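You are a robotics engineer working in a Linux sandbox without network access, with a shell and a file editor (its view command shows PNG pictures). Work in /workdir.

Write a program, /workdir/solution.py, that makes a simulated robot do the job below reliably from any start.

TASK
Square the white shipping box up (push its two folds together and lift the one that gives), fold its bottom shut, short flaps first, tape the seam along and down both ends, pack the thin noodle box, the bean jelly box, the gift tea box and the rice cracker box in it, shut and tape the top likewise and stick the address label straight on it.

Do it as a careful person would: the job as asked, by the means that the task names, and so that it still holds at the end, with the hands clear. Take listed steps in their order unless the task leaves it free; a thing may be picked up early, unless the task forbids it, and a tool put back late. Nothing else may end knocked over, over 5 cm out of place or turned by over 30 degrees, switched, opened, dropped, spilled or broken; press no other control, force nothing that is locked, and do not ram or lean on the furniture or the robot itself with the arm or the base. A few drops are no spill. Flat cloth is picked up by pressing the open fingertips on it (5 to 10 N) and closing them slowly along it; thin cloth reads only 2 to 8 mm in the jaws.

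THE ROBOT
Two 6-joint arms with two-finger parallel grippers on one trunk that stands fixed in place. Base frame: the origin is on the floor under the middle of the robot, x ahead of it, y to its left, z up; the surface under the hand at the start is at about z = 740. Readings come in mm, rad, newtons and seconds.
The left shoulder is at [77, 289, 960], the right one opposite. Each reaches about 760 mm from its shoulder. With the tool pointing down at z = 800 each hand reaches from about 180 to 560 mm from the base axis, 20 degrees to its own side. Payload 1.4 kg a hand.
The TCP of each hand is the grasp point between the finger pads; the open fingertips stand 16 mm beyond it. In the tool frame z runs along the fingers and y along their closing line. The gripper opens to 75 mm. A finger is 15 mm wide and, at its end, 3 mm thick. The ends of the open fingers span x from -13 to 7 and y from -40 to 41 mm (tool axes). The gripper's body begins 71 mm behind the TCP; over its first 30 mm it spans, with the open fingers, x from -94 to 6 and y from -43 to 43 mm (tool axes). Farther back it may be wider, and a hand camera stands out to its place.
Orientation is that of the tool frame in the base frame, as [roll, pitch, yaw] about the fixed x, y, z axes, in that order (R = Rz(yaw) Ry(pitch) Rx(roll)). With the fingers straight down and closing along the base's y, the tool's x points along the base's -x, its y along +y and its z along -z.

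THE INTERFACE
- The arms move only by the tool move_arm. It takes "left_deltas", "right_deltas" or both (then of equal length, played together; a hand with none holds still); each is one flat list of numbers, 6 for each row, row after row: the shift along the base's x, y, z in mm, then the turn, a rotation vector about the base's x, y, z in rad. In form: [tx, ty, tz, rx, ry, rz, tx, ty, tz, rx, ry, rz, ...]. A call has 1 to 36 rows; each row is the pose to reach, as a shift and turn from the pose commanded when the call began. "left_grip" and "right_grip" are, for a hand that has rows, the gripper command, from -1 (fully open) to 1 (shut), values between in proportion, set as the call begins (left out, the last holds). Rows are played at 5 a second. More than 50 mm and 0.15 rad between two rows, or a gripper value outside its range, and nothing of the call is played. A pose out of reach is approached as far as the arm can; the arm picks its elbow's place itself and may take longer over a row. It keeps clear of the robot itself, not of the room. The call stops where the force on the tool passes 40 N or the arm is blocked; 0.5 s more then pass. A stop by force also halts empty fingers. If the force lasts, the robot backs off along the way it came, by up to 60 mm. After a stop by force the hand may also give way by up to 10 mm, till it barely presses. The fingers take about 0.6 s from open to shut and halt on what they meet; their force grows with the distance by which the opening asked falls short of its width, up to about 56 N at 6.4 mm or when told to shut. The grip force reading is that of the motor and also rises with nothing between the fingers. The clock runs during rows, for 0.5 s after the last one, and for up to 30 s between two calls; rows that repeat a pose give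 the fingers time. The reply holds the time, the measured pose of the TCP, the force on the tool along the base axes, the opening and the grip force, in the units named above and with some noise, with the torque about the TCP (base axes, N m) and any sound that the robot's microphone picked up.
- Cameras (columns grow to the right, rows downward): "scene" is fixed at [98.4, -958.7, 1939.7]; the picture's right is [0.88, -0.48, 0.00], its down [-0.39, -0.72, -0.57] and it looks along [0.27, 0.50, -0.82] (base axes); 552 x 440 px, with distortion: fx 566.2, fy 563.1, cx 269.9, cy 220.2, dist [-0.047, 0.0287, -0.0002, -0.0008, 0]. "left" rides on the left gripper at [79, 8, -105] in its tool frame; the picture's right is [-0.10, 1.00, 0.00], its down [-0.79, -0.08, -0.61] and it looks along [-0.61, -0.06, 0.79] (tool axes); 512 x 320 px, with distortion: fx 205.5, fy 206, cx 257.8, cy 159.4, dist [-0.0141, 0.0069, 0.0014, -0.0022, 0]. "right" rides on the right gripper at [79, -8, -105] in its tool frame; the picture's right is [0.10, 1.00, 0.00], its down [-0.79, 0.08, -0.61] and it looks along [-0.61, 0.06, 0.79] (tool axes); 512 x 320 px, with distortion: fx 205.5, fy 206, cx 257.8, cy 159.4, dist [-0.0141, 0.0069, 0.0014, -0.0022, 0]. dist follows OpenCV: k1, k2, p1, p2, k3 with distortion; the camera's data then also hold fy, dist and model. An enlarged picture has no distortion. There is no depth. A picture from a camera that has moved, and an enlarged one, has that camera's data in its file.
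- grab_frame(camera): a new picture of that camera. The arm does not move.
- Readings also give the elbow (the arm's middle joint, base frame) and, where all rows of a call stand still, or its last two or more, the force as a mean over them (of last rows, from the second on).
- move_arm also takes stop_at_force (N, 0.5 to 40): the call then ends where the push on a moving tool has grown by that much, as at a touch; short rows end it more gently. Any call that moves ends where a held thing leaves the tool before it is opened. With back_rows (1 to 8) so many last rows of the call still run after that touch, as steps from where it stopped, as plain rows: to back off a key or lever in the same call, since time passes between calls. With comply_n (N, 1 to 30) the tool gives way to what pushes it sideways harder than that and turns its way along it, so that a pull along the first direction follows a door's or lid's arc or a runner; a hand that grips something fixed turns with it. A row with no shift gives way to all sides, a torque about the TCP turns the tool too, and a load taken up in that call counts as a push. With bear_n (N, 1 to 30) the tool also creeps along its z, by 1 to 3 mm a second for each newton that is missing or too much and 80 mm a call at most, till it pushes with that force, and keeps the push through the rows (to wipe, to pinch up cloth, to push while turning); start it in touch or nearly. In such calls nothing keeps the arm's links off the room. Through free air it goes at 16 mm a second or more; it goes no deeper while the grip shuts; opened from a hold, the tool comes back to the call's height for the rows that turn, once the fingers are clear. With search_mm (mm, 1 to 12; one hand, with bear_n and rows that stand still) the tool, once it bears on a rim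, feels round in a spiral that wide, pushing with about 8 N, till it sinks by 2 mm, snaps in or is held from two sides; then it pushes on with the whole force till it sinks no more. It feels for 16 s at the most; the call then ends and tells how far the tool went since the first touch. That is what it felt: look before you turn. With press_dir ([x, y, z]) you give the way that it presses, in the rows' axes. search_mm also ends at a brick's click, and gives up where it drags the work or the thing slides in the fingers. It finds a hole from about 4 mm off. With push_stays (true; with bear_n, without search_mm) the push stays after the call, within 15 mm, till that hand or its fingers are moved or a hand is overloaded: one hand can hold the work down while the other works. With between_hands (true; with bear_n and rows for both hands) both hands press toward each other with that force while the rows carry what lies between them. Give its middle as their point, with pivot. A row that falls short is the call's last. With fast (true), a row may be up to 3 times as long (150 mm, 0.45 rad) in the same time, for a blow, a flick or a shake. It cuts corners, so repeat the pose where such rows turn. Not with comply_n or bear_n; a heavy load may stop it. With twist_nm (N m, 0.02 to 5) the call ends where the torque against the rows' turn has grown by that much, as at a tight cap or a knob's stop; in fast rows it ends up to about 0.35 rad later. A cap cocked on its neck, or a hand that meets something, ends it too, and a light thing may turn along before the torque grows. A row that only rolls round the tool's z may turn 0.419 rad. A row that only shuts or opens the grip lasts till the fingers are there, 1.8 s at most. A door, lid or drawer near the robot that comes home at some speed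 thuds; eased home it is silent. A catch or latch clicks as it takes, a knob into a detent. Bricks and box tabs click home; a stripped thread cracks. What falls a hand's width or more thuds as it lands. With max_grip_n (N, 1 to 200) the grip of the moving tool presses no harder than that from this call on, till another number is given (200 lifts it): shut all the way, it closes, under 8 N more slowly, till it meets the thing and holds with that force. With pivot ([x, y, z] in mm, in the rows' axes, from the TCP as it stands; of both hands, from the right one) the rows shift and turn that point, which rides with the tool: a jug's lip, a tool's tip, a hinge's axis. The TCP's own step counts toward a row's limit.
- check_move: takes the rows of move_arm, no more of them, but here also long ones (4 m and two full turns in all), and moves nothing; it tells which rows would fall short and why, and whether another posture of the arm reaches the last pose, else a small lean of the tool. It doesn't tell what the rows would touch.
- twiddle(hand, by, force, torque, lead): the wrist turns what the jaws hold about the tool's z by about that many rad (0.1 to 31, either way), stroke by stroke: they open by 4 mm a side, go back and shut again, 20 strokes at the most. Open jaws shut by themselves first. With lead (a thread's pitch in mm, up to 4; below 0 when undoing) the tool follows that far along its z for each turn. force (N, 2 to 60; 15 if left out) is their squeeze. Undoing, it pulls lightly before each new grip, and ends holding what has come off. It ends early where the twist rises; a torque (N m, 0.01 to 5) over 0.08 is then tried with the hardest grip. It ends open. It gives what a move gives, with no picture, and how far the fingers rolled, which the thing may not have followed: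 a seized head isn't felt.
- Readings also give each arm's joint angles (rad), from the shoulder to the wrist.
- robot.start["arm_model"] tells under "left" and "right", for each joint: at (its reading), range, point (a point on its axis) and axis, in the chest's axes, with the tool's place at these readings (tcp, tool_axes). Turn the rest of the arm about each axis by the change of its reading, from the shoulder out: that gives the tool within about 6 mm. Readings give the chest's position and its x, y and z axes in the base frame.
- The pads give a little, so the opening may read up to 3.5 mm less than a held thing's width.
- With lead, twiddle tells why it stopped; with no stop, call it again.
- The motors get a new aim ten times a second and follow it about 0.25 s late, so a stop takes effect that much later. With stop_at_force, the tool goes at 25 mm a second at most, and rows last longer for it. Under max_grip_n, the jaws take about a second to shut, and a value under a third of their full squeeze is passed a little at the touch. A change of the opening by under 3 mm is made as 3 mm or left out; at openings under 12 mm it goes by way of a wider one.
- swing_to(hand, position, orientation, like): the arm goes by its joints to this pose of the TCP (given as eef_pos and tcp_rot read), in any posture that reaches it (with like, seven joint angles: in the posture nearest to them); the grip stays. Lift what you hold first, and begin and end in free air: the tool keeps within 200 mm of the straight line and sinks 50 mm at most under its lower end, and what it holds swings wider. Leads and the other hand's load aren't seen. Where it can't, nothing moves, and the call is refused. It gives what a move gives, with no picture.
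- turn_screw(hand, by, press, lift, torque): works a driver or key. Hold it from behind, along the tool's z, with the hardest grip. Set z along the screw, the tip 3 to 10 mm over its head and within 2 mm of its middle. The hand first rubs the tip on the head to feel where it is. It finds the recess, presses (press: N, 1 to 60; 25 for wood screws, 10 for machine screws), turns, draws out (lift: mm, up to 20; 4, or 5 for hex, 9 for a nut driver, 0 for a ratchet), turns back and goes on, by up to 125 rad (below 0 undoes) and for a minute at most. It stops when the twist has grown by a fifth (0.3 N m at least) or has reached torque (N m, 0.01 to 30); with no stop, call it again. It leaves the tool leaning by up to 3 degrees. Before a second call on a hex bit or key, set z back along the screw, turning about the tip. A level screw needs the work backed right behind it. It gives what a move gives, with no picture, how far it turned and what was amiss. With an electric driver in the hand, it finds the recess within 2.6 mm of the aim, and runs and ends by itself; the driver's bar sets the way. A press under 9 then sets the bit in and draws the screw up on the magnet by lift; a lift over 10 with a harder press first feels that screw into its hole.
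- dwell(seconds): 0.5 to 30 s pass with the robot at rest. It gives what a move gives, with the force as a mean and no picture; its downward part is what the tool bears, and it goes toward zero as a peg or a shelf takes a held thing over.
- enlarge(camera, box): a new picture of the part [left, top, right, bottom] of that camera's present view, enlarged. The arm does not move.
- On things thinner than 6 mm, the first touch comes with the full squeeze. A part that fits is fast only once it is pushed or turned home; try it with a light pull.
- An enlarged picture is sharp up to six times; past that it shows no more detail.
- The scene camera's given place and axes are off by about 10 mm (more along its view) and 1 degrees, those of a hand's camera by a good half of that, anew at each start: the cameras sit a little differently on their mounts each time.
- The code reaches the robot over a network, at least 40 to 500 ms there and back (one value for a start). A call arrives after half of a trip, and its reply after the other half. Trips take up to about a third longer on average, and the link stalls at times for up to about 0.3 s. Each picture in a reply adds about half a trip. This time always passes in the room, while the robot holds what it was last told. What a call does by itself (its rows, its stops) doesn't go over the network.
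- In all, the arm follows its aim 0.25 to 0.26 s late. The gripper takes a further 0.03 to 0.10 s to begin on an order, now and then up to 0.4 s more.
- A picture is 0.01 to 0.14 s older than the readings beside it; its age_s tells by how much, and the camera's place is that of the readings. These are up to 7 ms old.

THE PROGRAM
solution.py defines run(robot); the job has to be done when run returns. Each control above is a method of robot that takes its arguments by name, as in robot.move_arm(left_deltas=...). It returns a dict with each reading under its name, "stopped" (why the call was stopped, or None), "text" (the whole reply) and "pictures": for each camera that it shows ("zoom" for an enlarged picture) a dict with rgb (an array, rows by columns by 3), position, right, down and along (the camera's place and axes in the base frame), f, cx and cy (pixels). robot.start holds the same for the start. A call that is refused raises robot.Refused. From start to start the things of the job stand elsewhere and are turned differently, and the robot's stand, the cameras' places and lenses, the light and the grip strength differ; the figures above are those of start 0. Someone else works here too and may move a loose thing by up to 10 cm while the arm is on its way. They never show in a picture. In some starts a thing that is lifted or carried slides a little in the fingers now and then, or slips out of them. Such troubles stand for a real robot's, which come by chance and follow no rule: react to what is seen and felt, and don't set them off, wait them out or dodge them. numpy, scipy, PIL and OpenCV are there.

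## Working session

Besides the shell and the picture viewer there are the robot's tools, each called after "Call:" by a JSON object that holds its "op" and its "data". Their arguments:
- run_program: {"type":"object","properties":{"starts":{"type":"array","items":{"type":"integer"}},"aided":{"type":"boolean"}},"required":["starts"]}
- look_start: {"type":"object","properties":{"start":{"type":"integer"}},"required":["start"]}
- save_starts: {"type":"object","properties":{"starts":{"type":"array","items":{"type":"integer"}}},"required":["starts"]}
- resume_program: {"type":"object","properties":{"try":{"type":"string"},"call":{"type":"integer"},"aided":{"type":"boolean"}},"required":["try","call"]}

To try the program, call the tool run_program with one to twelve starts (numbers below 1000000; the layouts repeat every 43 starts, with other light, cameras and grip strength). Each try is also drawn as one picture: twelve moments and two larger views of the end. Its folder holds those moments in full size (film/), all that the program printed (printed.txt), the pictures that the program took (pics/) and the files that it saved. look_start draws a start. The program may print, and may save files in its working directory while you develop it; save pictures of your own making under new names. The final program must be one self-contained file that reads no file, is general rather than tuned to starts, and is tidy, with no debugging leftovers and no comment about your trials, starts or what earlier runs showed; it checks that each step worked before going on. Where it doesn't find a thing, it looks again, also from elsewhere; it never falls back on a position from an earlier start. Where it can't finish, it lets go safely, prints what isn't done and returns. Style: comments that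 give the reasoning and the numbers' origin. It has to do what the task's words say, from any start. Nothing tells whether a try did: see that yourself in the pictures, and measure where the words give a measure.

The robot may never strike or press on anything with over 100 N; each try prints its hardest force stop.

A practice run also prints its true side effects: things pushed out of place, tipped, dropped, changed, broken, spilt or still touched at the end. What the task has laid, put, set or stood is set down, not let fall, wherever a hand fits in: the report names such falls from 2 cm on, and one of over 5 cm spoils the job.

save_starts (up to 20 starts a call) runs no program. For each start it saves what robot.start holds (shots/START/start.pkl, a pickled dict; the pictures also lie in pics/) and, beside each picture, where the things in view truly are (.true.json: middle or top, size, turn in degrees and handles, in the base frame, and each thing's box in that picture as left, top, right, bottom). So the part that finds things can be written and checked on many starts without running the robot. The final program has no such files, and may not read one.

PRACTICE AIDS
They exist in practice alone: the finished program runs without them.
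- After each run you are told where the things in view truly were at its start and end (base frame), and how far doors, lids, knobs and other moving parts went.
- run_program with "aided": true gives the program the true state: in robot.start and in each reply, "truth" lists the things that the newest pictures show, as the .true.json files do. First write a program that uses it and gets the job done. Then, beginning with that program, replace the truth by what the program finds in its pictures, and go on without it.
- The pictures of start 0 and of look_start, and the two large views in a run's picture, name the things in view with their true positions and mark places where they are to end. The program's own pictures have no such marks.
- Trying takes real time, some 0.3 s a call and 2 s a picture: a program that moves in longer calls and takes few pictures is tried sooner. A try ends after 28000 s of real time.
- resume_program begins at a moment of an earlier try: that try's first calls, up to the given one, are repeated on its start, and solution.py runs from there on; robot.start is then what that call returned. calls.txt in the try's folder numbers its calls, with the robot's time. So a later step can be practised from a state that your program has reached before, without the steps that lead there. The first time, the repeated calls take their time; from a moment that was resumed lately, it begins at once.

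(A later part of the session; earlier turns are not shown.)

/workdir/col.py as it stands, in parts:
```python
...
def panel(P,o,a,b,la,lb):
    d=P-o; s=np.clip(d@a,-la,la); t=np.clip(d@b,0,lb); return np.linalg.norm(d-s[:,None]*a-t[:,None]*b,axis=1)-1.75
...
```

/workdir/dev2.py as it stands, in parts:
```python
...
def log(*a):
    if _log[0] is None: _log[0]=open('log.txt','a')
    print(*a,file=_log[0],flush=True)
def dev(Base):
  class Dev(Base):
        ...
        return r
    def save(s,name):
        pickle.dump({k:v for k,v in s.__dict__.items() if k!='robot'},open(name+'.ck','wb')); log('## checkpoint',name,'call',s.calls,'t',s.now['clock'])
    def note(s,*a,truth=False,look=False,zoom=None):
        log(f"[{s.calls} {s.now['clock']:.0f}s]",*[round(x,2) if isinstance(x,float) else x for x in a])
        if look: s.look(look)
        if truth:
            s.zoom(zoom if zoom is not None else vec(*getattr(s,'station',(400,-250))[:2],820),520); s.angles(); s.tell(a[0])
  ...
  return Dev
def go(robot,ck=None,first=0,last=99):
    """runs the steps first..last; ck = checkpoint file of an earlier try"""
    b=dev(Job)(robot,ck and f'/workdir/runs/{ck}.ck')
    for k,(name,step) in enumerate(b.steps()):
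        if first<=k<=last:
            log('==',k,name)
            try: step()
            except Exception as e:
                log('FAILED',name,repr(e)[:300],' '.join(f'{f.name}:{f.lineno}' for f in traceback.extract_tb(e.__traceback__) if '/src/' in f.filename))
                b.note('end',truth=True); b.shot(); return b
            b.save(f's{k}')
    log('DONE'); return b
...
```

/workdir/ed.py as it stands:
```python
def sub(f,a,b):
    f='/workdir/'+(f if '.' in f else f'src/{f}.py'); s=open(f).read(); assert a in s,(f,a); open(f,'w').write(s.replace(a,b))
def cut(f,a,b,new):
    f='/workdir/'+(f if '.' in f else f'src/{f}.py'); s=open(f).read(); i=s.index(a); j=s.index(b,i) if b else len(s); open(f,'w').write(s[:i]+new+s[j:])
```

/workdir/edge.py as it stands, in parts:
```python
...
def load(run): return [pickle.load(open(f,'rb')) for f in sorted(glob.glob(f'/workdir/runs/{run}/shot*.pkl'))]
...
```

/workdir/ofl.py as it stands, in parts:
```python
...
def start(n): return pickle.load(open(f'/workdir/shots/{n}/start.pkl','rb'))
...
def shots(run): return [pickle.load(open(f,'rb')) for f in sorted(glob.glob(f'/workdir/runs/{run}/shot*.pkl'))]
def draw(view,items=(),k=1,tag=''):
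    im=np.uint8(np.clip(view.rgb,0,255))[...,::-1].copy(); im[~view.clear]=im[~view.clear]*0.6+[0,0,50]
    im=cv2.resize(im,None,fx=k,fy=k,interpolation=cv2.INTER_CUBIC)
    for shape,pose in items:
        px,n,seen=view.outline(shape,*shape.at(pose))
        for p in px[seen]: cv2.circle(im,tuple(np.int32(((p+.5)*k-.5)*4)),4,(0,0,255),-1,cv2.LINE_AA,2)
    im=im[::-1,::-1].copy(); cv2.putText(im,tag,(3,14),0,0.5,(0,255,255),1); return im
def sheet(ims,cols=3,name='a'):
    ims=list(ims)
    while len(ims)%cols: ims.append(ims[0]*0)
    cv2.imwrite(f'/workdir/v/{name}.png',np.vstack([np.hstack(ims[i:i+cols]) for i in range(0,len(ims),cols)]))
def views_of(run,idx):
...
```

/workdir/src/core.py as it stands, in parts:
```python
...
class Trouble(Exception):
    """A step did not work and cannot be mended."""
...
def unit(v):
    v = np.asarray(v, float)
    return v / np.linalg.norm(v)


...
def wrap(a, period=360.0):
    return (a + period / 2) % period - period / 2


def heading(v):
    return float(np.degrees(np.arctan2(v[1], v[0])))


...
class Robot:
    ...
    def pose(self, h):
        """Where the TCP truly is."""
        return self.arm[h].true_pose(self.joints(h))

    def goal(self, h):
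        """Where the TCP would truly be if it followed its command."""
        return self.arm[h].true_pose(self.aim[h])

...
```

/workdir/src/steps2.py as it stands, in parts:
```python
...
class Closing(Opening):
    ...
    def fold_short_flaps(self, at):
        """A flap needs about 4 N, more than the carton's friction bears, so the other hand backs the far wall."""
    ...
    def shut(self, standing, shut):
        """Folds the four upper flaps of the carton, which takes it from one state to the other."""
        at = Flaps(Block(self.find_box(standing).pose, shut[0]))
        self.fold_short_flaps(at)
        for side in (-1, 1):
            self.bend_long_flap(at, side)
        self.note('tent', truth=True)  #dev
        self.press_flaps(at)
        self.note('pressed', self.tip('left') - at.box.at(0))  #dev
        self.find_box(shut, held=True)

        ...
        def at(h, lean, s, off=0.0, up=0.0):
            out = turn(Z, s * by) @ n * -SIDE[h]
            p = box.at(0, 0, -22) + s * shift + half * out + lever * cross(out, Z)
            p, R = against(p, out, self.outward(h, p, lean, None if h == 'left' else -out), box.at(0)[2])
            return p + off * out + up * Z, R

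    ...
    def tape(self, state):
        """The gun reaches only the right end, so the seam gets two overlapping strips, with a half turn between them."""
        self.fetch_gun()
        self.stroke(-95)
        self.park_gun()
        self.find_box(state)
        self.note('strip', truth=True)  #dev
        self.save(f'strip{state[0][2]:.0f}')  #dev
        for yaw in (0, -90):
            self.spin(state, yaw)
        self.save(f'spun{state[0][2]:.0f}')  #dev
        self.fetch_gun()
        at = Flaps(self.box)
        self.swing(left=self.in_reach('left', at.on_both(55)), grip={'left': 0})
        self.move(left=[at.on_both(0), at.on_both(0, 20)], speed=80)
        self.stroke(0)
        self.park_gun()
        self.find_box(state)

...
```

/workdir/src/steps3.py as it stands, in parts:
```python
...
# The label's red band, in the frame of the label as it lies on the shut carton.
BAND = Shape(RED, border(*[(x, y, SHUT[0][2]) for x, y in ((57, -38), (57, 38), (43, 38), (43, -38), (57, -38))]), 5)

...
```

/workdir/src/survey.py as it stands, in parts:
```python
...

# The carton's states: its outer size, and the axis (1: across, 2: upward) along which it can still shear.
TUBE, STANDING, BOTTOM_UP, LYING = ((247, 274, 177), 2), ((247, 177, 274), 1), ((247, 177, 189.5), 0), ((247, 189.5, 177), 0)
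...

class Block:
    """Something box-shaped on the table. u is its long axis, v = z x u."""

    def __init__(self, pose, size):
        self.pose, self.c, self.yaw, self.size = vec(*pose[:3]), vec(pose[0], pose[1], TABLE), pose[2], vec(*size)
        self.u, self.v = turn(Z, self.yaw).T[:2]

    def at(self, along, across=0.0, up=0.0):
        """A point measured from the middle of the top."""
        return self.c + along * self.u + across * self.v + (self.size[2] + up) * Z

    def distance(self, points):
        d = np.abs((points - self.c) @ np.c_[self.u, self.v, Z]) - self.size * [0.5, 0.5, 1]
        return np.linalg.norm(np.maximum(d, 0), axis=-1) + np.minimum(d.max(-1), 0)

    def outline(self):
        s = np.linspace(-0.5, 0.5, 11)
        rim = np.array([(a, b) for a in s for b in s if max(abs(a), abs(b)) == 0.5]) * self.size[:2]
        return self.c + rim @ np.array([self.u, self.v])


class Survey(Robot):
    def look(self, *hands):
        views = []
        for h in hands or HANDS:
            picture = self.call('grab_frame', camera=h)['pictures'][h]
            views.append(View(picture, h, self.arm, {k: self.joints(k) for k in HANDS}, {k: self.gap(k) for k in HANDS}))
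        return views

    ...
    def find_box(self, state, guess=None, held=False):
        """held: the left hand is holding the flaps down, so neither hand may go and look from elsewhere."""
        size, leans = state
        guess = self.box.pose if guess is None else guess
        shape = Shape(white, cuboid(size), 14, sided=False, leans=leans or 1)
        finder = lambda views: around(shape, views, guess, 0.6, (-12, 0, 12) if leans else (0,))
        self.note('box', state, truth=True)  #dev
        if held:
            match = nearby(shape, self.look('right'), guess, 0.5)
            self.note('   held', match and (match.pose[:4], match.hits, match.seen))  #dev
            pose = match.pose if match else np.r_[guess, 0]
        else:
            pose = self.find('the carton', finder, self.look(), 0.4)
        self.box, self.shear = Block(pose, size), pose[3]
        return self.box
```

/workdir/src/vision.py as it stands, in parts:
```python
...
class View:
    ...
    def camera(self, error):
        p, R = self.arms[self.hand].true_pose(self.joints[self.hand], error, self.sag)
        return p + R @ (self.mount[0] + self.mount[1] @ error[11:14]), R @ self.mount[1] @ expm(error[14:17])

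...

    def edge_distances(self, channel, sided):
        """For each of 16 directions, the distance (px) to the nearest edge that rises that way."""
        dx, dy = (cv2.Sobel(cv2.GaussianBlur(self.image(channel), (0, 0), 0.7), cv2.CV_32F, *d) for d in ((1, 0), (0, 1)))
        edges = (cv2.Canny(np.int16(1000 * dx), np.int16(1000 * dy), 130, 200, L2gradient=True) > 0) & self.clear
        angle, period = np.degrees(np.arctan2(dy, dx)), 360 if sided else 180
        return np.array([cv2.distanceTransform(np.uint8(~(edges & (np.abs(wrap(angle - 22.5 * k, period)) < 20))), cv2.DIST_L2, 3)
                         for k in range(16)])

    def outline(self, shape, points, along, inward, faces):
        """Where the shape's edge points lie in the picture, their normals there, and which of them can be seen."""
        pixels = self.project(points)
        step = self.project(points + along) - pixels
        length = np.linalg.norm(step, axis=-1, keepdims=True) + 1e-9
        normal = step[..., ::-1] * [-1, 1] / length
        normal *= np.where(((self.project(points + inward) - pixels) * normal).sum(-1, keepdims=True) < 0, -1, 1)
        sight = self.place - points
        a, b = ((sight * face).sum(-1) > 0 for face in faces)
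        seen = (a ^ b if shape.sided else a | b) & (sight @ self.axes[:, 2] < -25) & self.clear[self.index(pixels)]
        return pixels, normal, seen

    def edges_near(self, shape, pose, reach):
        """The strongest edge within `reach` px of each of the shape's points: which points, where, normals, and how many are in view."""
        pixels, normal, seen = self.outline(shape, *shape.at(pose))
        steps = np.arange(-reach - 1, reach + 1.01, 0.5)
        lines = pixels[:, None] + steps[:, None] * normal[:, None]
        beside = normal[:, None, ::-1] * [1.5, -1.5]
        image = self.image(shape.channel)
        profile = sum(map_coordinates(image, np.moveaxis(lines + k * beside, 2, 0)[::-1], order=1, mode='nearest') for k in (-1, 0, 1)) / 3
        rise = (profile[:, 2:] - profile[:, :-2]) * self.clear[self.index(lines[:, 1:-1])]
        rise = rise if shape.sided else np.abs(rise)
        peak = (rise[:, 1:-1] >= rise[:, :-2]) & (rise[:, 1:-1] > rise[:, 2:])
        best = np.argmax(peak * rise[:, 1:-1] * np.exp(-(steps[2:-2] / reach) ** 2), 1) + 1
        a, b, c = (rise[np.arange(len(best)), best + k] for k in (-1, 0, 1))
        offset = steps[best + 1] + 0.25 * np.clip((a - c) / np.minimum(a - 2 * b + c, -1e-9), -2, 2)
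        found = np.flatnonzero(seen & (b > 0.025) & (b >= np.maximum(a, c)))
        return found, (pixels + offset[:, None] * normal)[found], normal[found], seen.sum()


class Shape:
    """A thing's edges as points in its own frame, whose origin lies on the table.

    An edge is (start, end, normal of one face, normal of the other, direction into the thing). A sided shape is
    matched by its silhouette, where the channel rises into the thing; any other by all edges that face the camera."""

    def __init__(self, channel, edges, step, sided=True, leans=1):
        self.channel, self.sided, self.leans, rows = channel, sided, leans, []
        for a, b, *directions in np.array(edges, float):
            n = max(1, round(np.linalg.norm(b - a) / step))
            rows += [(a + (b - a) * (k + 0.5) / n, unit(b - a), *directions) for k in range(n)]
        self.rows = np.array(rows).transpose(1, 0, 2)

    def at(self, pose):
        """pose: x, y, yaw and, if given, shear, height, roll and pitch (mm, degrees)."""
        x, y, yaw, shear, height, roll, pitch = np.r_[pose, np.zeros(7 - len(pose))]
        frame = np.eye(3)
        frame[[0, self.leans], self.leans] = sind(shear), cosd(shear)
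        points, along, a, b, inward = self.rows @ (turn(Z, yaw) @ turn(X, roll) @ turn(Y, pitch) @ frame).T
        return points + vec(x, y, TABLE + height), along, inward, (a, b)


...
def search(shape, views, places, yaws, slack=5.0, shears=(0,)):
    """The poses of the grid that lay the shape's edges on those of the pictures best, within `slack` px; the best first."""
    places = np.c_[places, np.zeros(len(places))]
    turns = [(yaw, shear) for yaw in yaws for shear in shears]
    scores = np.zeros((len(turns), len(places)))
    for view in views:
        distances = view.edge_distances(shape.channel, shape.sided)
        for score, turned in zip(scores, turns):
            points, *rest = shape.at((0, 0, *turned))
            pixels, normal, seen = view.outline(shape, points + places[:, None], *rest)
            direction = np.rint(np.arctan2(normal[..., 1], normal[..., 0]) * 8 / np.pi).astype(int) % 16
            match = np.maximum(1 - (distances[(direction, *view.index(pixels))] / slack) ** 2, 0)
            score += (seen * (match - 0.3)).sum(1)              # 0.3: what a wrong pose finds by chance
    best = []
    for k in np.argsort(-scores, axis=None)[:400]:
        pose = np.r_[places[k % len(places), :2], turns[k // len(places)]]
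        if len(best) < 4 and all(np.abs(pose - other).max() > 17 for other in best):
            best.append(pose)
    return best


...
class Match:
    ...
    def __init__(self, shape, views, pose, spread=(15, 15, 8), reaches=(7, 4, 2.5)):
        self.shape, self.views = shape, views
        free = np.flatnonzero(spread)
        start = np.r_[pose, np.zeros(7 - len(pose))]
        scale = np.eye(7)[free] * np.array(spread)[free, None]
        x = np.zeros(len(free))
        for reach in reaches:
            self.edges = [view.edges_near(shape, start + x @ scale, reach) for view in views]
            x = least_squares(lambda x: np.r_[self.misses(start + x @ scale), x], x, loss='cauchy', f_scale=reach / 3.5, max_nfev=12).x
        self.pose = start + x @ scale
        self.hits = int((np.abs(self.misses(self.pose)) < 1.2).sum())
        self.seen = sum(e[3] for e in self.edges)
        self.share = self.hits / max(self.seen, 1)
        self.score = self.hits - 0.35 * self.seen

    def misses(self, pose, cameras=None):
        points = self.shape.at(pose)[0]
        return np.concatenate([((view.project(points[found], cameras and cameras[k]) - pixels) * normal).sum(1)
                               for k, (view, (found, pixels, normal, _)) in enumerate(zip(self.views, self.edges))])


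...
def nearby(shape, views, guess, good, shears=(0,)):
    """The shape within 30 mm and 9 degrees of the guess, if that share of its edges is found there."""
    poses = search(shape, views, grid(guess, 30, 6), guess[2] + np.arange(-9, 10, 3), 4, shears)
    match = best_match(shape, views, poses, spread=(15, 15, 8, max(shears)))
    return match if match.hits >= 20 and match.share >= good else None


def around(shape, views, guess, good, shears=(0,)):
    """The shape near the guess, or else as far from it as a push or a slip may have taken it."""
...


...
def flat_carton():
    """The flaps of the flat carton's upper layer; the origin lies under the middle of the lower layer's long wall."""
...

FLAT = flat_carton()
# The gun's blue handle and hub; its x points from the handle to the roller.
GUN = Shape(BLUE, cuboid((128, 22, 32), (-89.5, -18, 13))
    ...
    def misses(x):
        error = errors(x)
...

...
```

View /workdir/v/a.png

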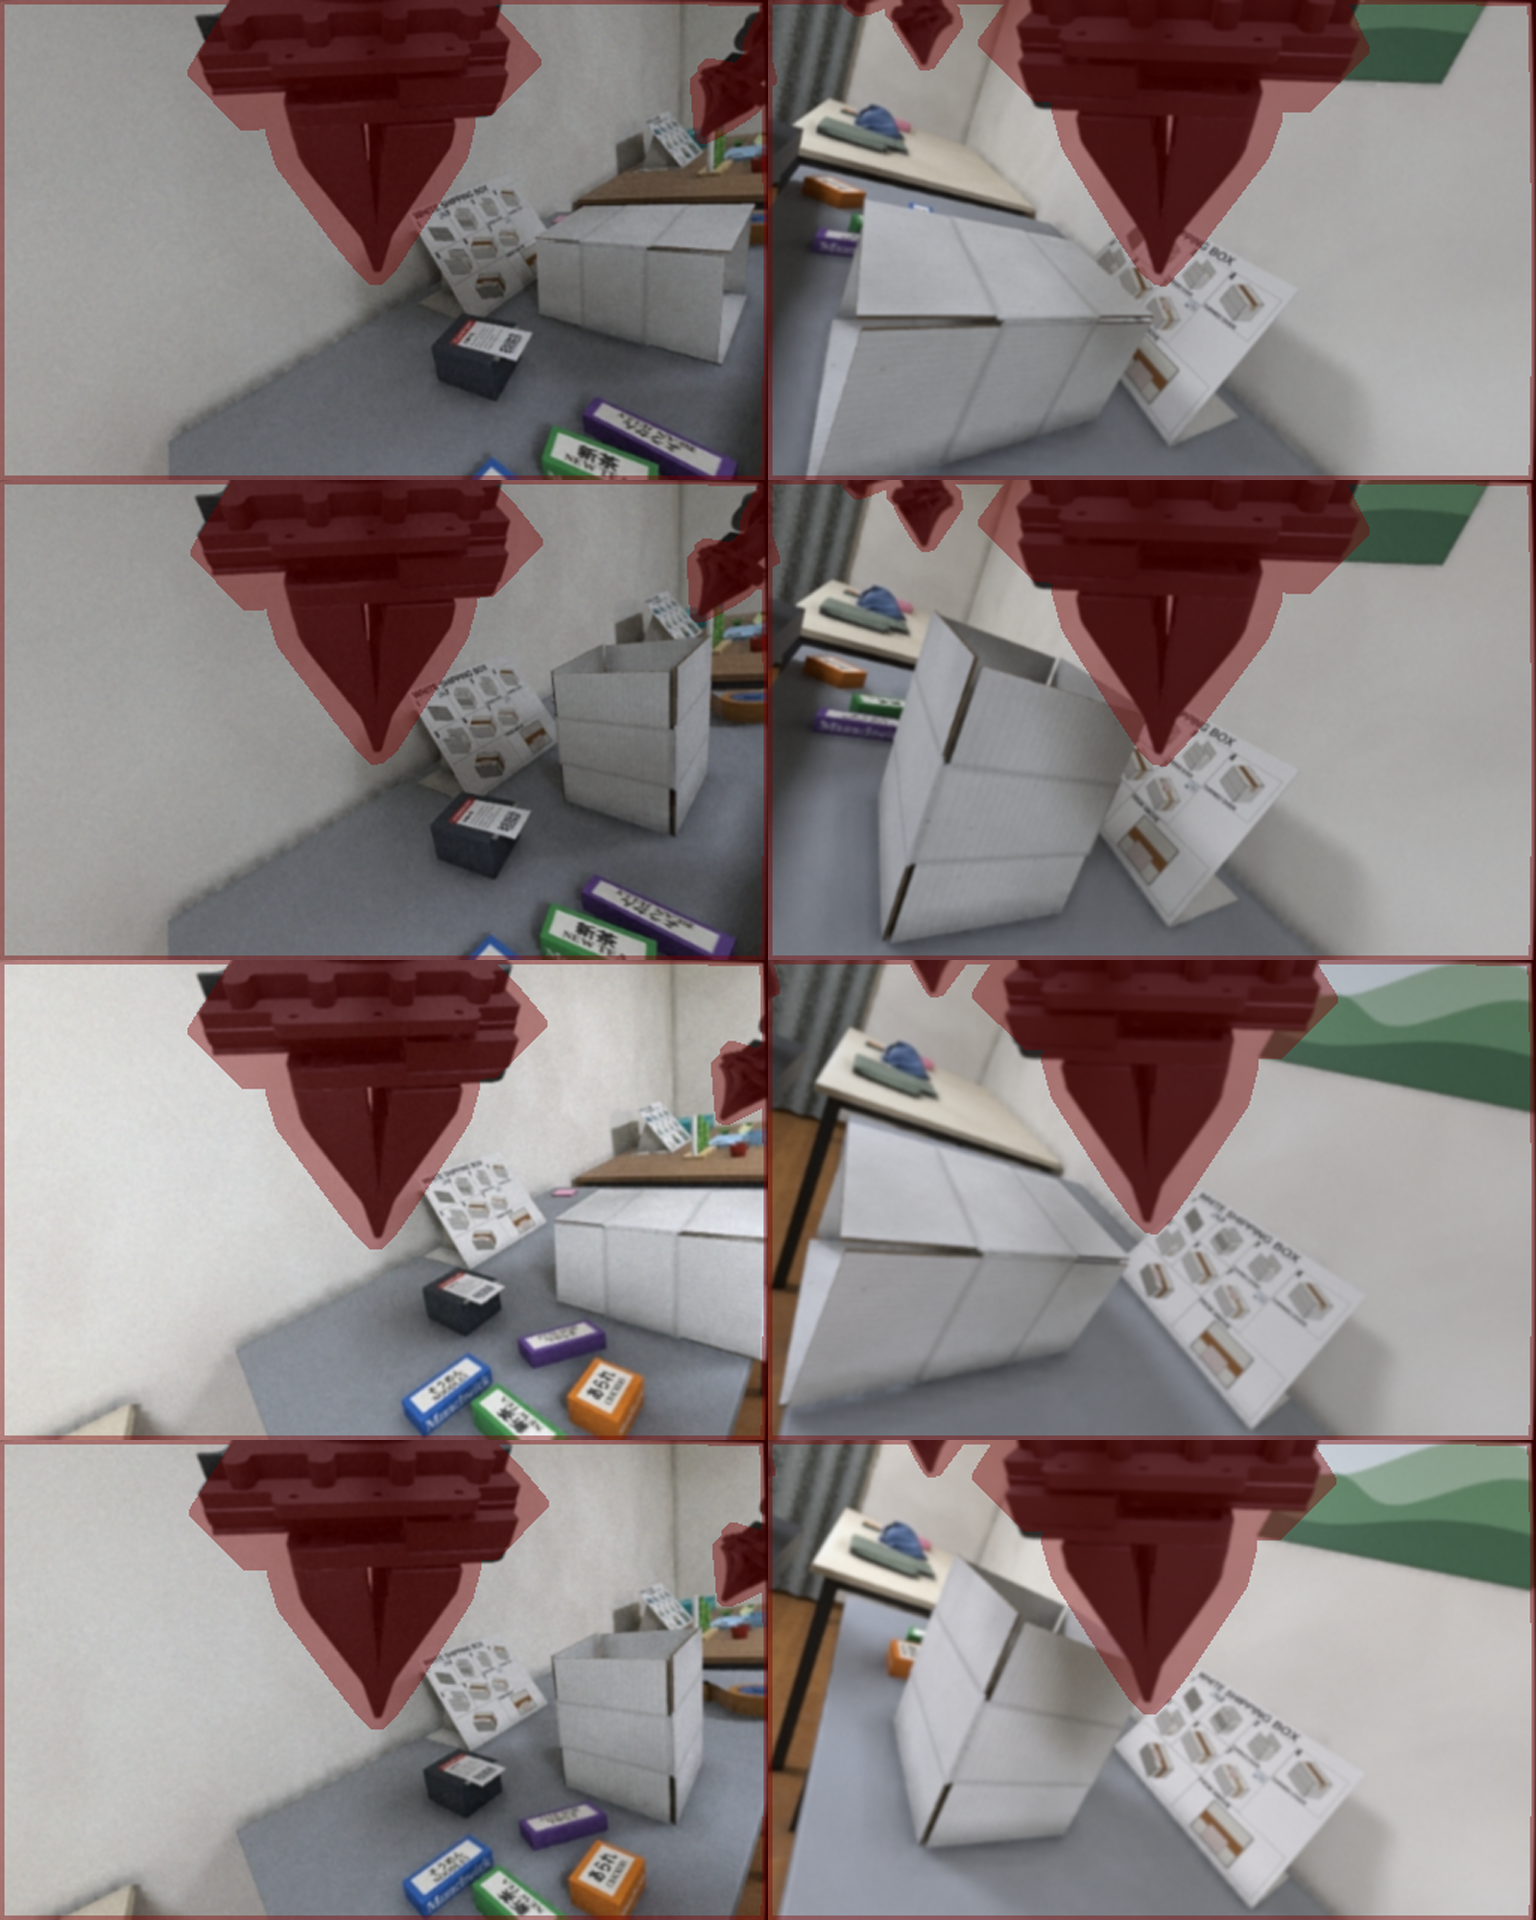

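```bash
cd /workdir && python3 - <<'E'
from ed import *
# sided everywhere; strength in the score
sub('vision','''    def edge_distances(self, channel, sided):''','''    def edge_distances(self, channel):''')
sub('vision','''        angle, period = np.degrees(np.arctan2(dy, dx)), 360 if sided else 180
        return np.array([cv2.distanceTransform(np.uint8(~(edges & (np.abs(wrap(angle - 22.5 * k, period)) < 20))), cv2.DIST_L2, 3)
                         for k in range(16)])''','''        angle = np.degrees(np.arctan2(dy, dx))
        return np.array([cv2.distanceTransform(np.uint8(~(edges & (np.abs(wrap(angle - 22.5 * k)) < 20))), cv2.DIST_L2, 3)
                         for k in range(16)]).clip(0, 99)''')
sub('vision','''    def outline(self, shape, points, along, inward, faces):
        """Where the shape's edge points''','''    def outline(self, points, along, inward, faces):
        """Where a shape's edge points''')
sub('vision','(a ^ b if shape.sided else a | b)','(a ^ b)')
sub('vision','''which points, where, normals, and how many are in view."""
        pixels, normal, seen = self.outline(shape, *shape.at(pose))''','''which points, where, normals, strengths, how many are in view."""
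        pixels, normal, seen = self.outline(*shape.at(pose))''')
sub('vision','''        rise = rise if shape.sided else np.abs(rise)
''','')
sub('vision','normal[found], seen.sum()','normal[found], b[found], seen.sum()')
sub('vision','''A sided shape is
    matched by its silhouette, where the channel rises into the thing; any other by all edges that face the camera."""

    def __init__(self, channel, edges, step, sided=True, leans=1):
        self.channel, self.sided, self.leans, rows = channel, sided, leans, []''','''It is seen where
    just one of the faces looks at the camera, and there the channel rises into the thing."""

    def __init__(self, channel, edges, step, leans=1):
        self.channel, self.leans, rows = channel, leans, []''')
sub('vision','view.edge_distances(shape.channel, shape.sided)','view.edge_distances(shape.channel)')
sub('vision','view.outline(shape, points + places[:, None], *rest)','view.outline(points + places[:, None], *rest)')
sub('vision','''        self.hits = int((np.abs(self.misses(self.pose)) < 1.2).sum())
        self.seen = sum(e[3] for e in self.edges)
        self.share = self.hits / max(self.seen, 1)
        self.score = self.hits - 0.35 * self.seen
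''','''        hit = np.abs(self.misses(self.pose)) < 1.2
        self.hits, self.seen = int(hit.sum()), sum(e[4] for e in self.edges)
        self.share = self.hits / max(self.seen, 1)
        self.score = hit @ np.minimum(np.concatenate([e[3] for e in self.edges]) / 0.07, 1) - 0.3 * self.seen      # shadows have soft edges
''')
sub('vision','(found, pixels, normal, _)) in','(found, pixels, normal, *_)) in')
sub('vision','''FLAT = flat_carton()
''','''def panel(middle, a, b, normal):
    """The edges of a rectangle that reaches by a and by b either way from its middle, seen from one side only."""
    return [(middle + side - along, middle + side + along, normal, 0 * Z, -unit(side)) for side, along in ((a, b), (-a, b), (b, a), (-b, a))]


class Carton(Shape):
    """The opened carton as white panels between dark slots and creases.

    axis: the way the tube runs; flaps: at which of its ends (-1, 1) the flaps still stand out."""

    def __init__(self, axis, flaps):
        across = Y + Z - axis
        low, high = (137 if end in flaps else 52.3 for end in (-1, 1))
        self.size = 247 * X + 177 * across + (low + high) * axis
        middle, edges = self.size[2] / 2 * Z + (low - high) / 2 * axis, []
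        for out, along, far, half, hinge in ((X, across, 123.5, 88.5, 47), (across, X, 88.5, 123.5, 50.5)):
            for n in (out, -out):
                edges += panel(middle + far * n, (half - 1) * along, (hinge - 1) * axis, n)
                for end in flaps:
                    edges += panel(middle + far * n + end * (hinge + 43.5) * axis, (half - 6.5) * along, 42.5 * axis, n)
        for end in {-1, 1} - set(flaps):
            edges += panel(middle + end * 52.3 * axis, 117 * X, 87 * across, end * axis)
        self.shears = (-12, 0, 12) if len(flaps) == 2 else (0,)
        super().__init__(white, edges, 16, leans=int(across.argmax()))


FLAT = flat_carton()
TUBE, STANDING, BOTTOM_UP = Carton(Y, (-1, 1)), Carton(Z, (-1, 1)), Carton(Z, (-1,))
LYING, OPEN, SHUT = Carton(Y, (-1,)), Carton(Z, (1,)), Carton(Z, ())
''')
cut('survey',"# The carton's states",'class Block','\n')
cut('survey','''        size, leans = state
''',"        self.note('box'",'''        guess = self.box.pose if guess is None else guess
        finder = lambda views: around(state, views, guess, 0.5, state.shears)
''')
sub('survey',"self.note('box', state, truth=True)","self.note('box', state.size, truth=True)")
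sub('survey',"match = nearby(shape, self.look('right'), guess, 0.5)","match = nearby(state, self.look('right'), guess, 0.4)")
sub('survey','Block(pose, size), pose[3]','Block(pose, state.size), pose[3]')
sub('steps2','shut[0]))','shut.size))')
sub('steps2',"{state[0][2]:.0f}","{state.size[2]:.0f}")
sub('steps3','SHUT[0][2]','SHUT.size[2]')
sub('ofl.py','view.outline(shape,*shape.at(pose))','view.outline(*shape.at(pose))')
E
cat > t6.py <<'E'
from ofl import *
import steps3,time
from steps3 import *
ims=[]; rng=np.random.default_rng(0)
for run,i,S,g in (('065_start11',53,TUBE,(400,-277,-90)),('065_start11',58,STANDING,(400,-277,-90)),('065_start11',61,STANDING,(400,-277,-90)),('065_start7',53,TUBE,(400,-250,-90)),('065_start7',58,STANDING,(420,-250,-90))):
    V=views_of(run,[i,i+1]); P=shots(run)[i+1]; T=P['truth']; c=(vec(*T['box left wall']['centre'])+T['box right wall']['centre'])/2
    print(run,i,'truth',c,heading(vec(*T['box right wall']['centre'])-T['box left wall']['centre']))
    for k in range(5):
        t=time.time(); m=around(S,V,vec(*g)+rng.normal(size=3)*[12,12,3],0.5,S.shears); print('   ',m.pose[:4],m.hits,m.seen,round(m.score),round(time.time()-t,1))
    if i!=61: ims+=[draw(v,[(S,m.pose)],k=1.5) for v in V]
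sheet(ims,2)
E
python3 t6.py; grep -n "flat\|find" runs/065_start11/log.txt runs/065_start7/log.txt | cut -c1-200 | head -40
```

```text
065_start11 53 truth [ 409. -290.  828.] -89.53037298031036
    [ 396.9 -285.2  -89.8    6.2] 260 427 82 0.6
    [ 396.7 -284.4  -90.1    6.5] 264 427 82 0.5
    [ 396.9 -285.2  -89.8    6.2] 260 427 82 0.6
    [ 396.9 -285.1  -89.8    6.2] 261 427 82 0.6
    [ 396.8 -284.5  -90.1    6.5] 264 427 82 0.6
065_start11 58 truth [ 407.  -274.5  876. ] -89.056944767529
    [ 394.9 -279.7  -89.5    7.1] 255 427 85 0.6
    [ 394.9 -279.7  -89.5    7.1] 255 427 85 0.5
    [ 394.9 -279.6  -89.5    7.1] 254 427 85 0.5
    [ 394.9 -279.6  -89.6    7.1] 255 427 85 0.5
    [ 394.9 -279.6  -89.5    7.1] 253 427 84 0.5
065_start11 61 truth [ 407.  -274.5  876. ] -89.056944767529
    [ 394.9 -279.7  -89.5    7.1] 261 427 90 0.5
    [ 395.  -279.6  -89.5    7.1] 259 427 88 0.6
    [ 394.9 -279.7  -89.5    7.1] 260 427 89 0.6
    [ 394.9 -279.6  -89.5    7.1] 260 427 89 0.6
    [ 395.  -279.6  -89.5    7.1] 260 427 89 0.5
065_start7 53 truth [ 388.5 -300.   828. ] -88.35671934550723
    [ 400.2 -289.6  -87.6    6.5] 194 406 38 4.1
    [ 400.2 -289.6  -87.6    6.5] 198 406 41 4.2
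    [ 400.2 -289.7  -87.6    6.5] 196 406 39 4.0
    [ 400.3 -289.7  -87.6    6.5] 194 406 38 3.9
    [ 400.2 -289.7  -87.6    6.5] 195 407 38 4.1
065_start7 58 truth [ 430. -281.  876.] -86.71613771209364
    [ 442.9 -280.3  -86.1    9.2] 212 423 54 0.6
    [ 442.9 -280.2  -86.1    9.3] 212 423 54 0.6
    [ 442.9 -280.   -86.     9.4] 212 423 55 0.6
    [ 442.9 -280.2  -86.     9.3] 212 423 54 4.4
    [ 442.9 -280.3  -86.1    9.3] 212 423 54 0.6
runs/065_start11/log.txt:1:== 0 finding the things
runs/065_start11/log.txt:2:[53 96s]    find the tape gun (array([ 430.7, -569. ,   -1. ,    0. ]), 101, np.int64(154))
runs/065_start11/log.txt:3:[53 96s]    find the label (array([504.2,  36.3,  11.5,   0. ]), 141, np.int64(176))
runs/065_start11/log.txt:4:[53 96s]    find the thin noodle box (array([389.5, 257.7,  87.3,   0. ]), 149, np.int64(181))
runs/065_start11/log.txt:5:[53 96s]    find the bean jelly box (array([288.9,  43.9,  -2.8,   0. ]), 152, np.int64(184))
runs/065_start11/log.txt:6:[53 96s]    find the gift tea box (array([317. , 122.4,  12.3,   0. ]), 160, np.int64(164))
runs/065_start11/log.txt:7:[53 96s]    find the rice cracker box (array([230.2, 306.8, 133.5,   0. ]), 124, np.int64(165))
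runs/065_start11/log.txt:11:[55 125s]    find the tape gun (array([ 431.1, -569. ,   -0.5,    0. ]), 38, np.int64(42))
runs/065_start11/log.txt:12:[67 142s]    find the tape gun (array([ 248. , -729. ,   -3.2,    0. ]), 34, np.int64(42))
runs/065_start11/log.txt:18:[71 146s]    find the flat carton (array([ 296.5, -115.9,  -90.2,    0. ]), 135, np.int64(135))
runs/065_start11/log.txt:23:[71 146s] flat [ 296.5 -115.9  -90.2] [ 400. -275.  -90.] (22, 0) -13
runs/065_start11/log.txt:25:[78 160s]    find the flat carton (array([ 337.4, -169. ,  -95.8,    0. ]), 155, np.int64(155))
runs/065_start11/log.txt:30:[78 160s] flat [ 337.4 -169.   -95.8] [ 400. -275.  -90.] (38, 25) 4
runs/065_start11/log.txt:32:[87 182s]    find the flat carton (array([ 347.7, -186.8,  -93.5,    0. ]), 157, np.int64(157))
runs/065_start11/log.txt:37:[87 182s] flat [ 347.7 -186.8  -93.5] [ 400. -275.  -90.] (32, 45) 12
runs/065_start11/log.txt:39:[97 204s]    find the flat carton (array([ 370.3, -221.2,  -91.8,    0. ]), 177, np.int64(180))
runs/065_start11/log.txt:44:[97 204s] flat [ 370.3 -221.2  -91.8] [ 400. -275.  -90.] (32, 45) 20
runs/065_start11/log.txt:46:[107 226s]    find the flat carton (array([ 374.8, -225.9,  -91.3,    0. ]), 185, np.int64(186))
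runs/065_start11/log.txt:51:[107 226s] flat [ 374.8 -225.9  -91.3] [ 400. -275.  -90.] (32, 45) 20
runs/065_start11/log.txt:53:[117 247s]    find the flat carton (array([ 376.9, -227.7,  -91.1,    0. ]), 189, np.int64(191))
runs/065_start11/log.txt:58:[117 247s] flat [ 376.9 -227.7  -91.1] [ 400. -275.  -90.] (32, 45) 19
runs/065_start11/log.txt:60:[126 267s]    find the flat carton (array([ 399.9, -276.9,  -89.7,    0. ]), 202, np.int64(206))
runs/065_start11/log.txt:65:[126 267s] flat [ 399.9 -276.9  -89.7] [ 400. -275.  -90.] (30, 0) 20
runs/065_start11/log.txt:74:[151 315s]    find the carton (array([ 398.2, -280.6,  -90.2,    6.7]), 200, np.int64(298))
runs/065_start11/log.txt:85:[168 342s]    find the carton (array([ 395.1, -276.9,  -89.5,    5.7]), 196, np.int64(287))
runs/065_start11/log.txt:90:[171 342s]    find the carton (array([ 396. , -290.5,  -89.2,    8.1]), 200, np.int64(285))
runs/065_start11/log.txt:104:[218 456s]    find the tape gun (array([ 247.9, -731.2,   -4.1,    0. ]), 41, np.int64(51))
runs/065_start11/log.txt:110:[251 532s]    find the carton (array([ 522. , -231.8,  -92.8,    0. ]), 92, np.int64(259))
runs/065_start11/log.txt:111:[254 536s]    find the carton (array([ 521.2, -231.6,  -92.4,    0. ]), 89, np.int64(261))
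runs/065_start11/log.txt:112:[267 559s]    find the carton (array([ 518.2, -234.7,  -88.5,    0. ]), 239, np.int64(665))
runs/065_start11/log.txt:113:FAILED taping the bottom Trouble('the carton is not to be seen') <lambda>:223 tape:179 find_box:148 find:97
runs/065_start7/log.txt:1:== 0 finding the things
runs/065_start7/log.txt:2:[53 92s]    find the tape gun (array([ 535.6, -693.8,   28.8,    0. ]), 136, np.int64(221))
runs/065_start7/log.txt:3:[53 92s]    find the label (array([626.5, -19.7,   0.7,   0. ]), 110, np.int64(176))
runs/065_start7/log.txt:4:[53 92s]    find the thin noodle box (array([527.3, 161.2,  86.7,   0. ]), 179, np.int64(204))
runs/065_start7/log.txt:5:[53 92s]    find the bean jelly box (array([458.6, -39.6,  63.3,   0. ]), 151, np.int64(188))
runs/065_start7/log.txt:6:[53 92s]    find the gift tea box (array([420. , 148.9, 173.7,   0. ]), 108, np.int64(120))
runs/065_start7/log.txt:7:[53 92s]    find the rice cracker box (array([366.2,  32.8,  92.1,   0. ]), 158, np.int64(182))
runs/065_start7/log.txt:11:[55 119s]    find the tape gun (array([ 541.6, -685.3,   27.7,    0. ]), 31, np.int64(39))
runs/065_start7/log.txt:12:[68 136s]    find the tape gun (array([ 292.6, -728.3,    4.5,    0. ]), 33, np.int64(38))
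```

View /workdir/v/a.png

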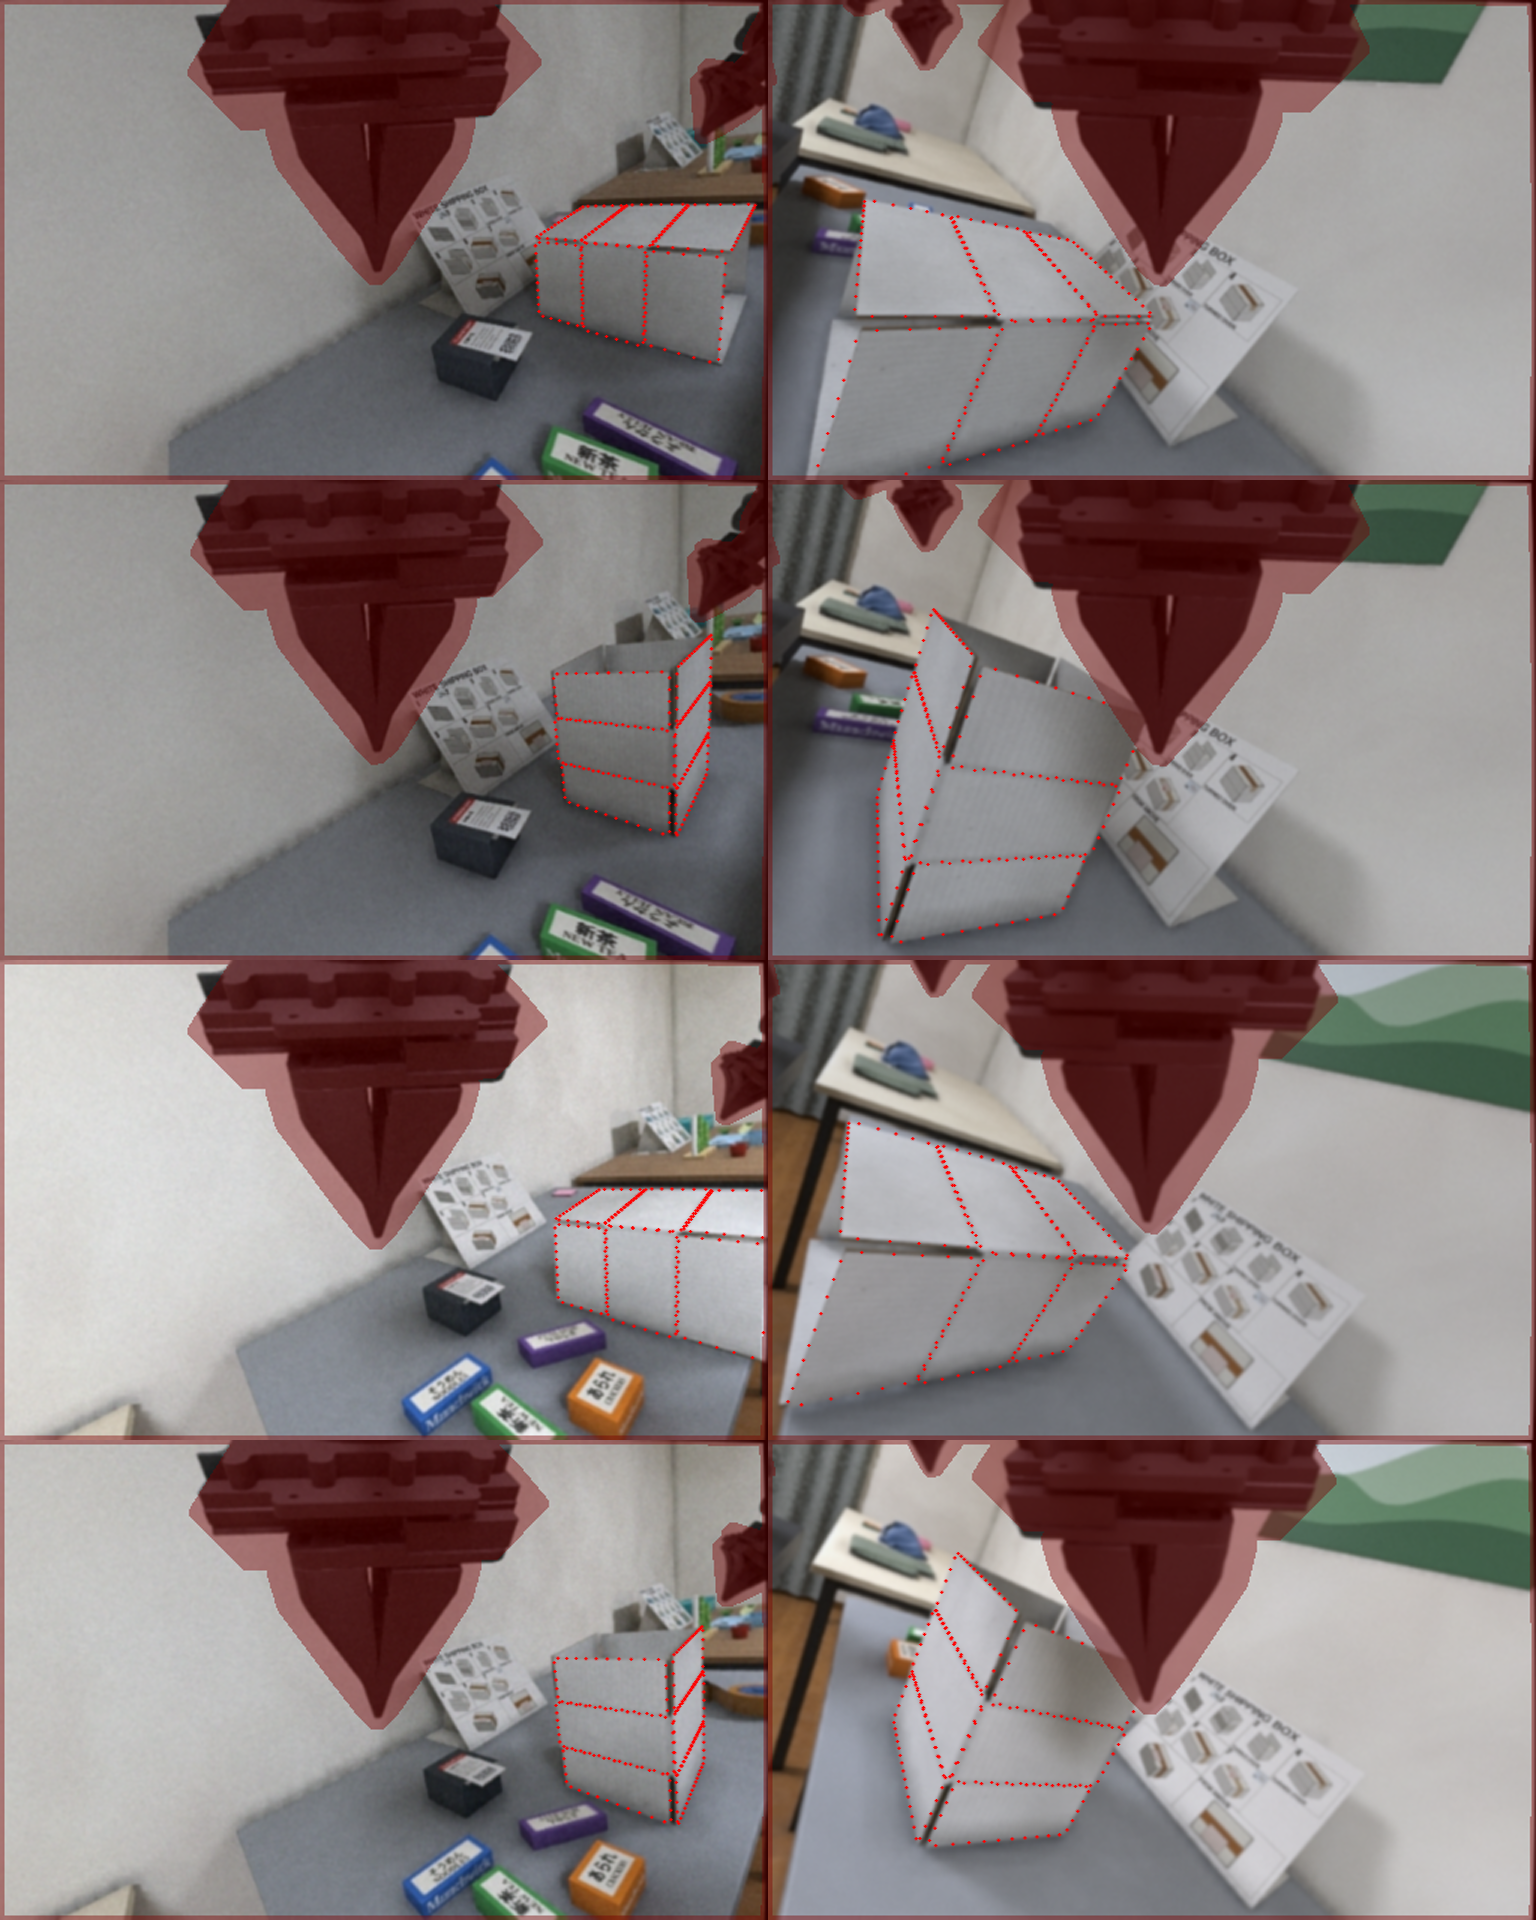

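```bash
cd /workdir && sed -n 60,100p runs/065_start11/log.txt | cut -c1-220; grep -A4 "] flat" runs/065_start7/log.txt | tail -5 | cut -c1-200
```

```text
[126 267s]    find the flat carton (array([ 399.9, -276.9,  -89.7,    0. ]), 202, np.int64(206))
[126 267s]    check thin noodle box [388.8 256.4  87.1] (array([389. , 256.4,  86.7]), 51, np.int64(65))
[126 267s]    check bean jelly box [289.5  42.8  -3.4] (array([289.2,  42.8,  -3.7]), 68, np.int64(88))
[126 267s]    check gift tea box [316.8 121.5  11.1] (array([316.8, 121.1,   9.7]), 43, np.int64(70))
[126 267s]    check rice cracker box [229.1 306.9 128.1] (array([229.6, 308.8, 128.2]), 43, np.int64(46))
[126 267s] flat [ 399.9 -276.9  -89.7] [ 400. -275.  -90.] (30, 0) 20
   ang  backB=0 backT=0 backW=178 frontB=0 leftB=0 rightB=-0 rightT=-0 rightW=2 ('box', [411.0, -273.0, 742.0], -89.0, 0)
[136 283s] crease 749.56 5 -0.46
[140 293s] span 406.47 16.21
   ang  backB=0 backW=146 frontT=0 leftB=0 leftT=0 leftW=34 rightB=-0 rightT=-0 rightW=34 ('box', [411.0, -276.0, 742.0], -90.0, 0)
[145 306s] over
   ang  backB=0 backT=0 backW=45 frontB=0 frontT=0 leftW=135 rightB=-0 rightT=-0 rightW=135 ('box', [410.0, -280.0, 742.0], -90.0, 0)
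[148 315s] box ((247, 274, 177), 2)
   ang  backB=0 backT=0 backW=96 frontB=0 frontT=0 rightB=-0 rightT=-0 rightW=84 ('box', [409.0, -280.0, 742.0], -90.0, 0)
[151 315s]    find the carton (array([ 398.2, -280.6,  -90.2,    6.7]), 200, np.int64(298))
## checkpoint s2 call 151 t 315.2
== 3 standing it up
[158 328s] pinch
   ang  backB=0 backW=96 frontB=0 leftB=0 leftT=1 leftW=84 rightB=-0 rightT=-0 rightW=84 ('box', [412.0, -273.0, 742.0], -90.0, 0)
      true box [ 412.  -282.   828.5] -89.5
[160 333s] top
   ang  backB=-0 backW=97 frontB=0 leftB=-0 leftT=1 leftW=83 rightB=0 rightT=-0 rightW=83 ('box', [320.0, -266.0, 884.0], -89.0, 92)
      true box [ 406.5 -275.5  880. ] -89.3
[165 342s] box ((247, 177, 274), 1)
   ang  backB=-0 backT=0 backW=97 frontB=0 frontT=1 rightB=0 rightT=-0 rightW=83 ('box', [320.0, -265.0, 876.0], -89.0, 90)
[168 342s]    find the carton (array([ 395.1, -276.9,  -89.5,    5.7]), 196, np.int64(287))
## checkpoint s3 call 168 t 341.6
== 4 folding the bottom shut
[168 342s] box ((247, 177, 274), 1)
   ang  backB=-0 backT=0 backW=97 frontB=0 frontT=1 rightB=0 rightT=-0 rightW=83 ('box', [320.0, -265.0, 876.0], -89.0, 90)
[171 342s]    find the carton (array([ 396. , -290.5,  -89.2,    8.1]), 200, np.int64(285))
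[185 383s] bridge [-1.4 -8.7  2.6]
   ang  backB=-4 backT=8 backW=131 frontB=-0 leftB=1 leftW=49 rightB=2 rightT=-3 rightW=49 ('box', [266.0, -282.0, 879.0], -31.0, 92)
[189 388s] long flap -1 0.0 [4.1 5.1 0.1]
[199 410s] long flap 1 0.0 [-0.2  2.1  4.4]
[204 421s] tent
   ang  backB=0 backT=1 backW=119 frontB=-1 leftB=1 leftW=61 rightB=1 rightW=61 ('box', [253.0, -327.0, 876.0], -46.0, 90)
[214 448s] pressed [ -48.7  149.  -142.6]
[214 448s] box ((247, 177, 189.5), 0)
   ang  backT=1 backW=108 frontB=18 frontT=1 leftB=-3 leftT=1 leftW=72 rightB=0 rightW=72 ('box', [270.0, -332.0, 876.0], -66.0, 90)
      true box [ 357.  -322.5  876. ] -66.3
[123 250s] flat [ 402.1 -281.   -89.4] [ 400. -275.  -90.] (32, 45) 9
   ang  backB=0 backT=0 backW=178 frontB=0 leftB=0 leftW=2 rightT=-0 rightW=2 ('box', [390.0, -281.0, 742.0], -90.0, 0)
      true box [ 389.5 -366.   747. ] -90.2
[135 266s] crease 752.95 7 -0.71
[139 276s] span 409.09 14.59
```

```bash
cd /workdir
python3 - <<'E'
from ed import *
sub('survey',"around(state, views, guess, 0.5, state.shears)","around(state, views, guess, 0.42, state.shears)")
sub('dev2.py','''    def save(s,name):''','''    trace=()
    def move(s,*a,**k):
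        Base.move(s,*a,**k)
        w=traceback.extract_stack()[-2]
        if w.name in s.trace: s.note(f'{w.name}:{w.lineno}',*[f"{h[0]} {s.tip(h)} e={s.pose(h)[0]-s.goal(h)[0]}" for h in HANDS if h in k],truth=True)
    def save(s,name):''')
sub('dev2.py','''def go(robot,ck=None,first=0,last=99):''','''def auto(robot,last=99,trace=(),first=None):
    """goes on from whichever checkpoint s<k> has the present clock"""
    if robot.start['clock']<1: return go(robot,None,0,last,trace)
    for f in sorted(glob.glob('/workdir/runs/*/s*.ck'),reverse=True):
        n=pickle.load(open(f,'rb'))['now']
        if abs(n['clock']-robot.start['clock'])<3 and all(np.abs(np.subtract(n[h+'_joint angles'],robot.start[h+'_joint angles'])).max()<0.006 for h in HANDS) and abs(n['chest position'][0]-robot.start['chest position'][0])<0.5:
            log('from',f); return go(robot,f[len('/workdir/runs/'):-3],first if first is not None else int(os.path.basename(f)[1:-3])+1,last,trace)
    log('no checkpoint')
def go(robot,ck=None,first=0,last=99,trace=()):''')
sub('dev2.py',"ck and f'/workdir/runs/{ck}.ck')\n","ck and f'/workdir/runs/{ck}.ck'); b.trace=trace\n")
sub('steps2',"""        self.fold_short_flaps(at)
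""","""        self.fold_short_flaps(at)
        if 'fold_short_flaps' in self.trace: raise Trouble('stop')  #dev
""")
E
cat > solution.py <<'E'
import sys; sys.path.insert(0,'/workdir')
from dev2 import *
def run(robot): auto(robot,4,('fold_short_flaps',))
E
ls runs/065_start11/*.ck runs/065_start7/*.ck
```

```text
runs/065_start11/s0.ck
runs/065_start11/s1.ck
runs/065_start11/s2.ck
runs/065_start11/s3.ck
runs/065_start11/s4.ck
runs/065_start7/s0.ck
runs/065_start7/s1.ck
runs/065_start7/s2.ck
runs/065_start7/s3.ck
runs/065_start7/s4.ck
```

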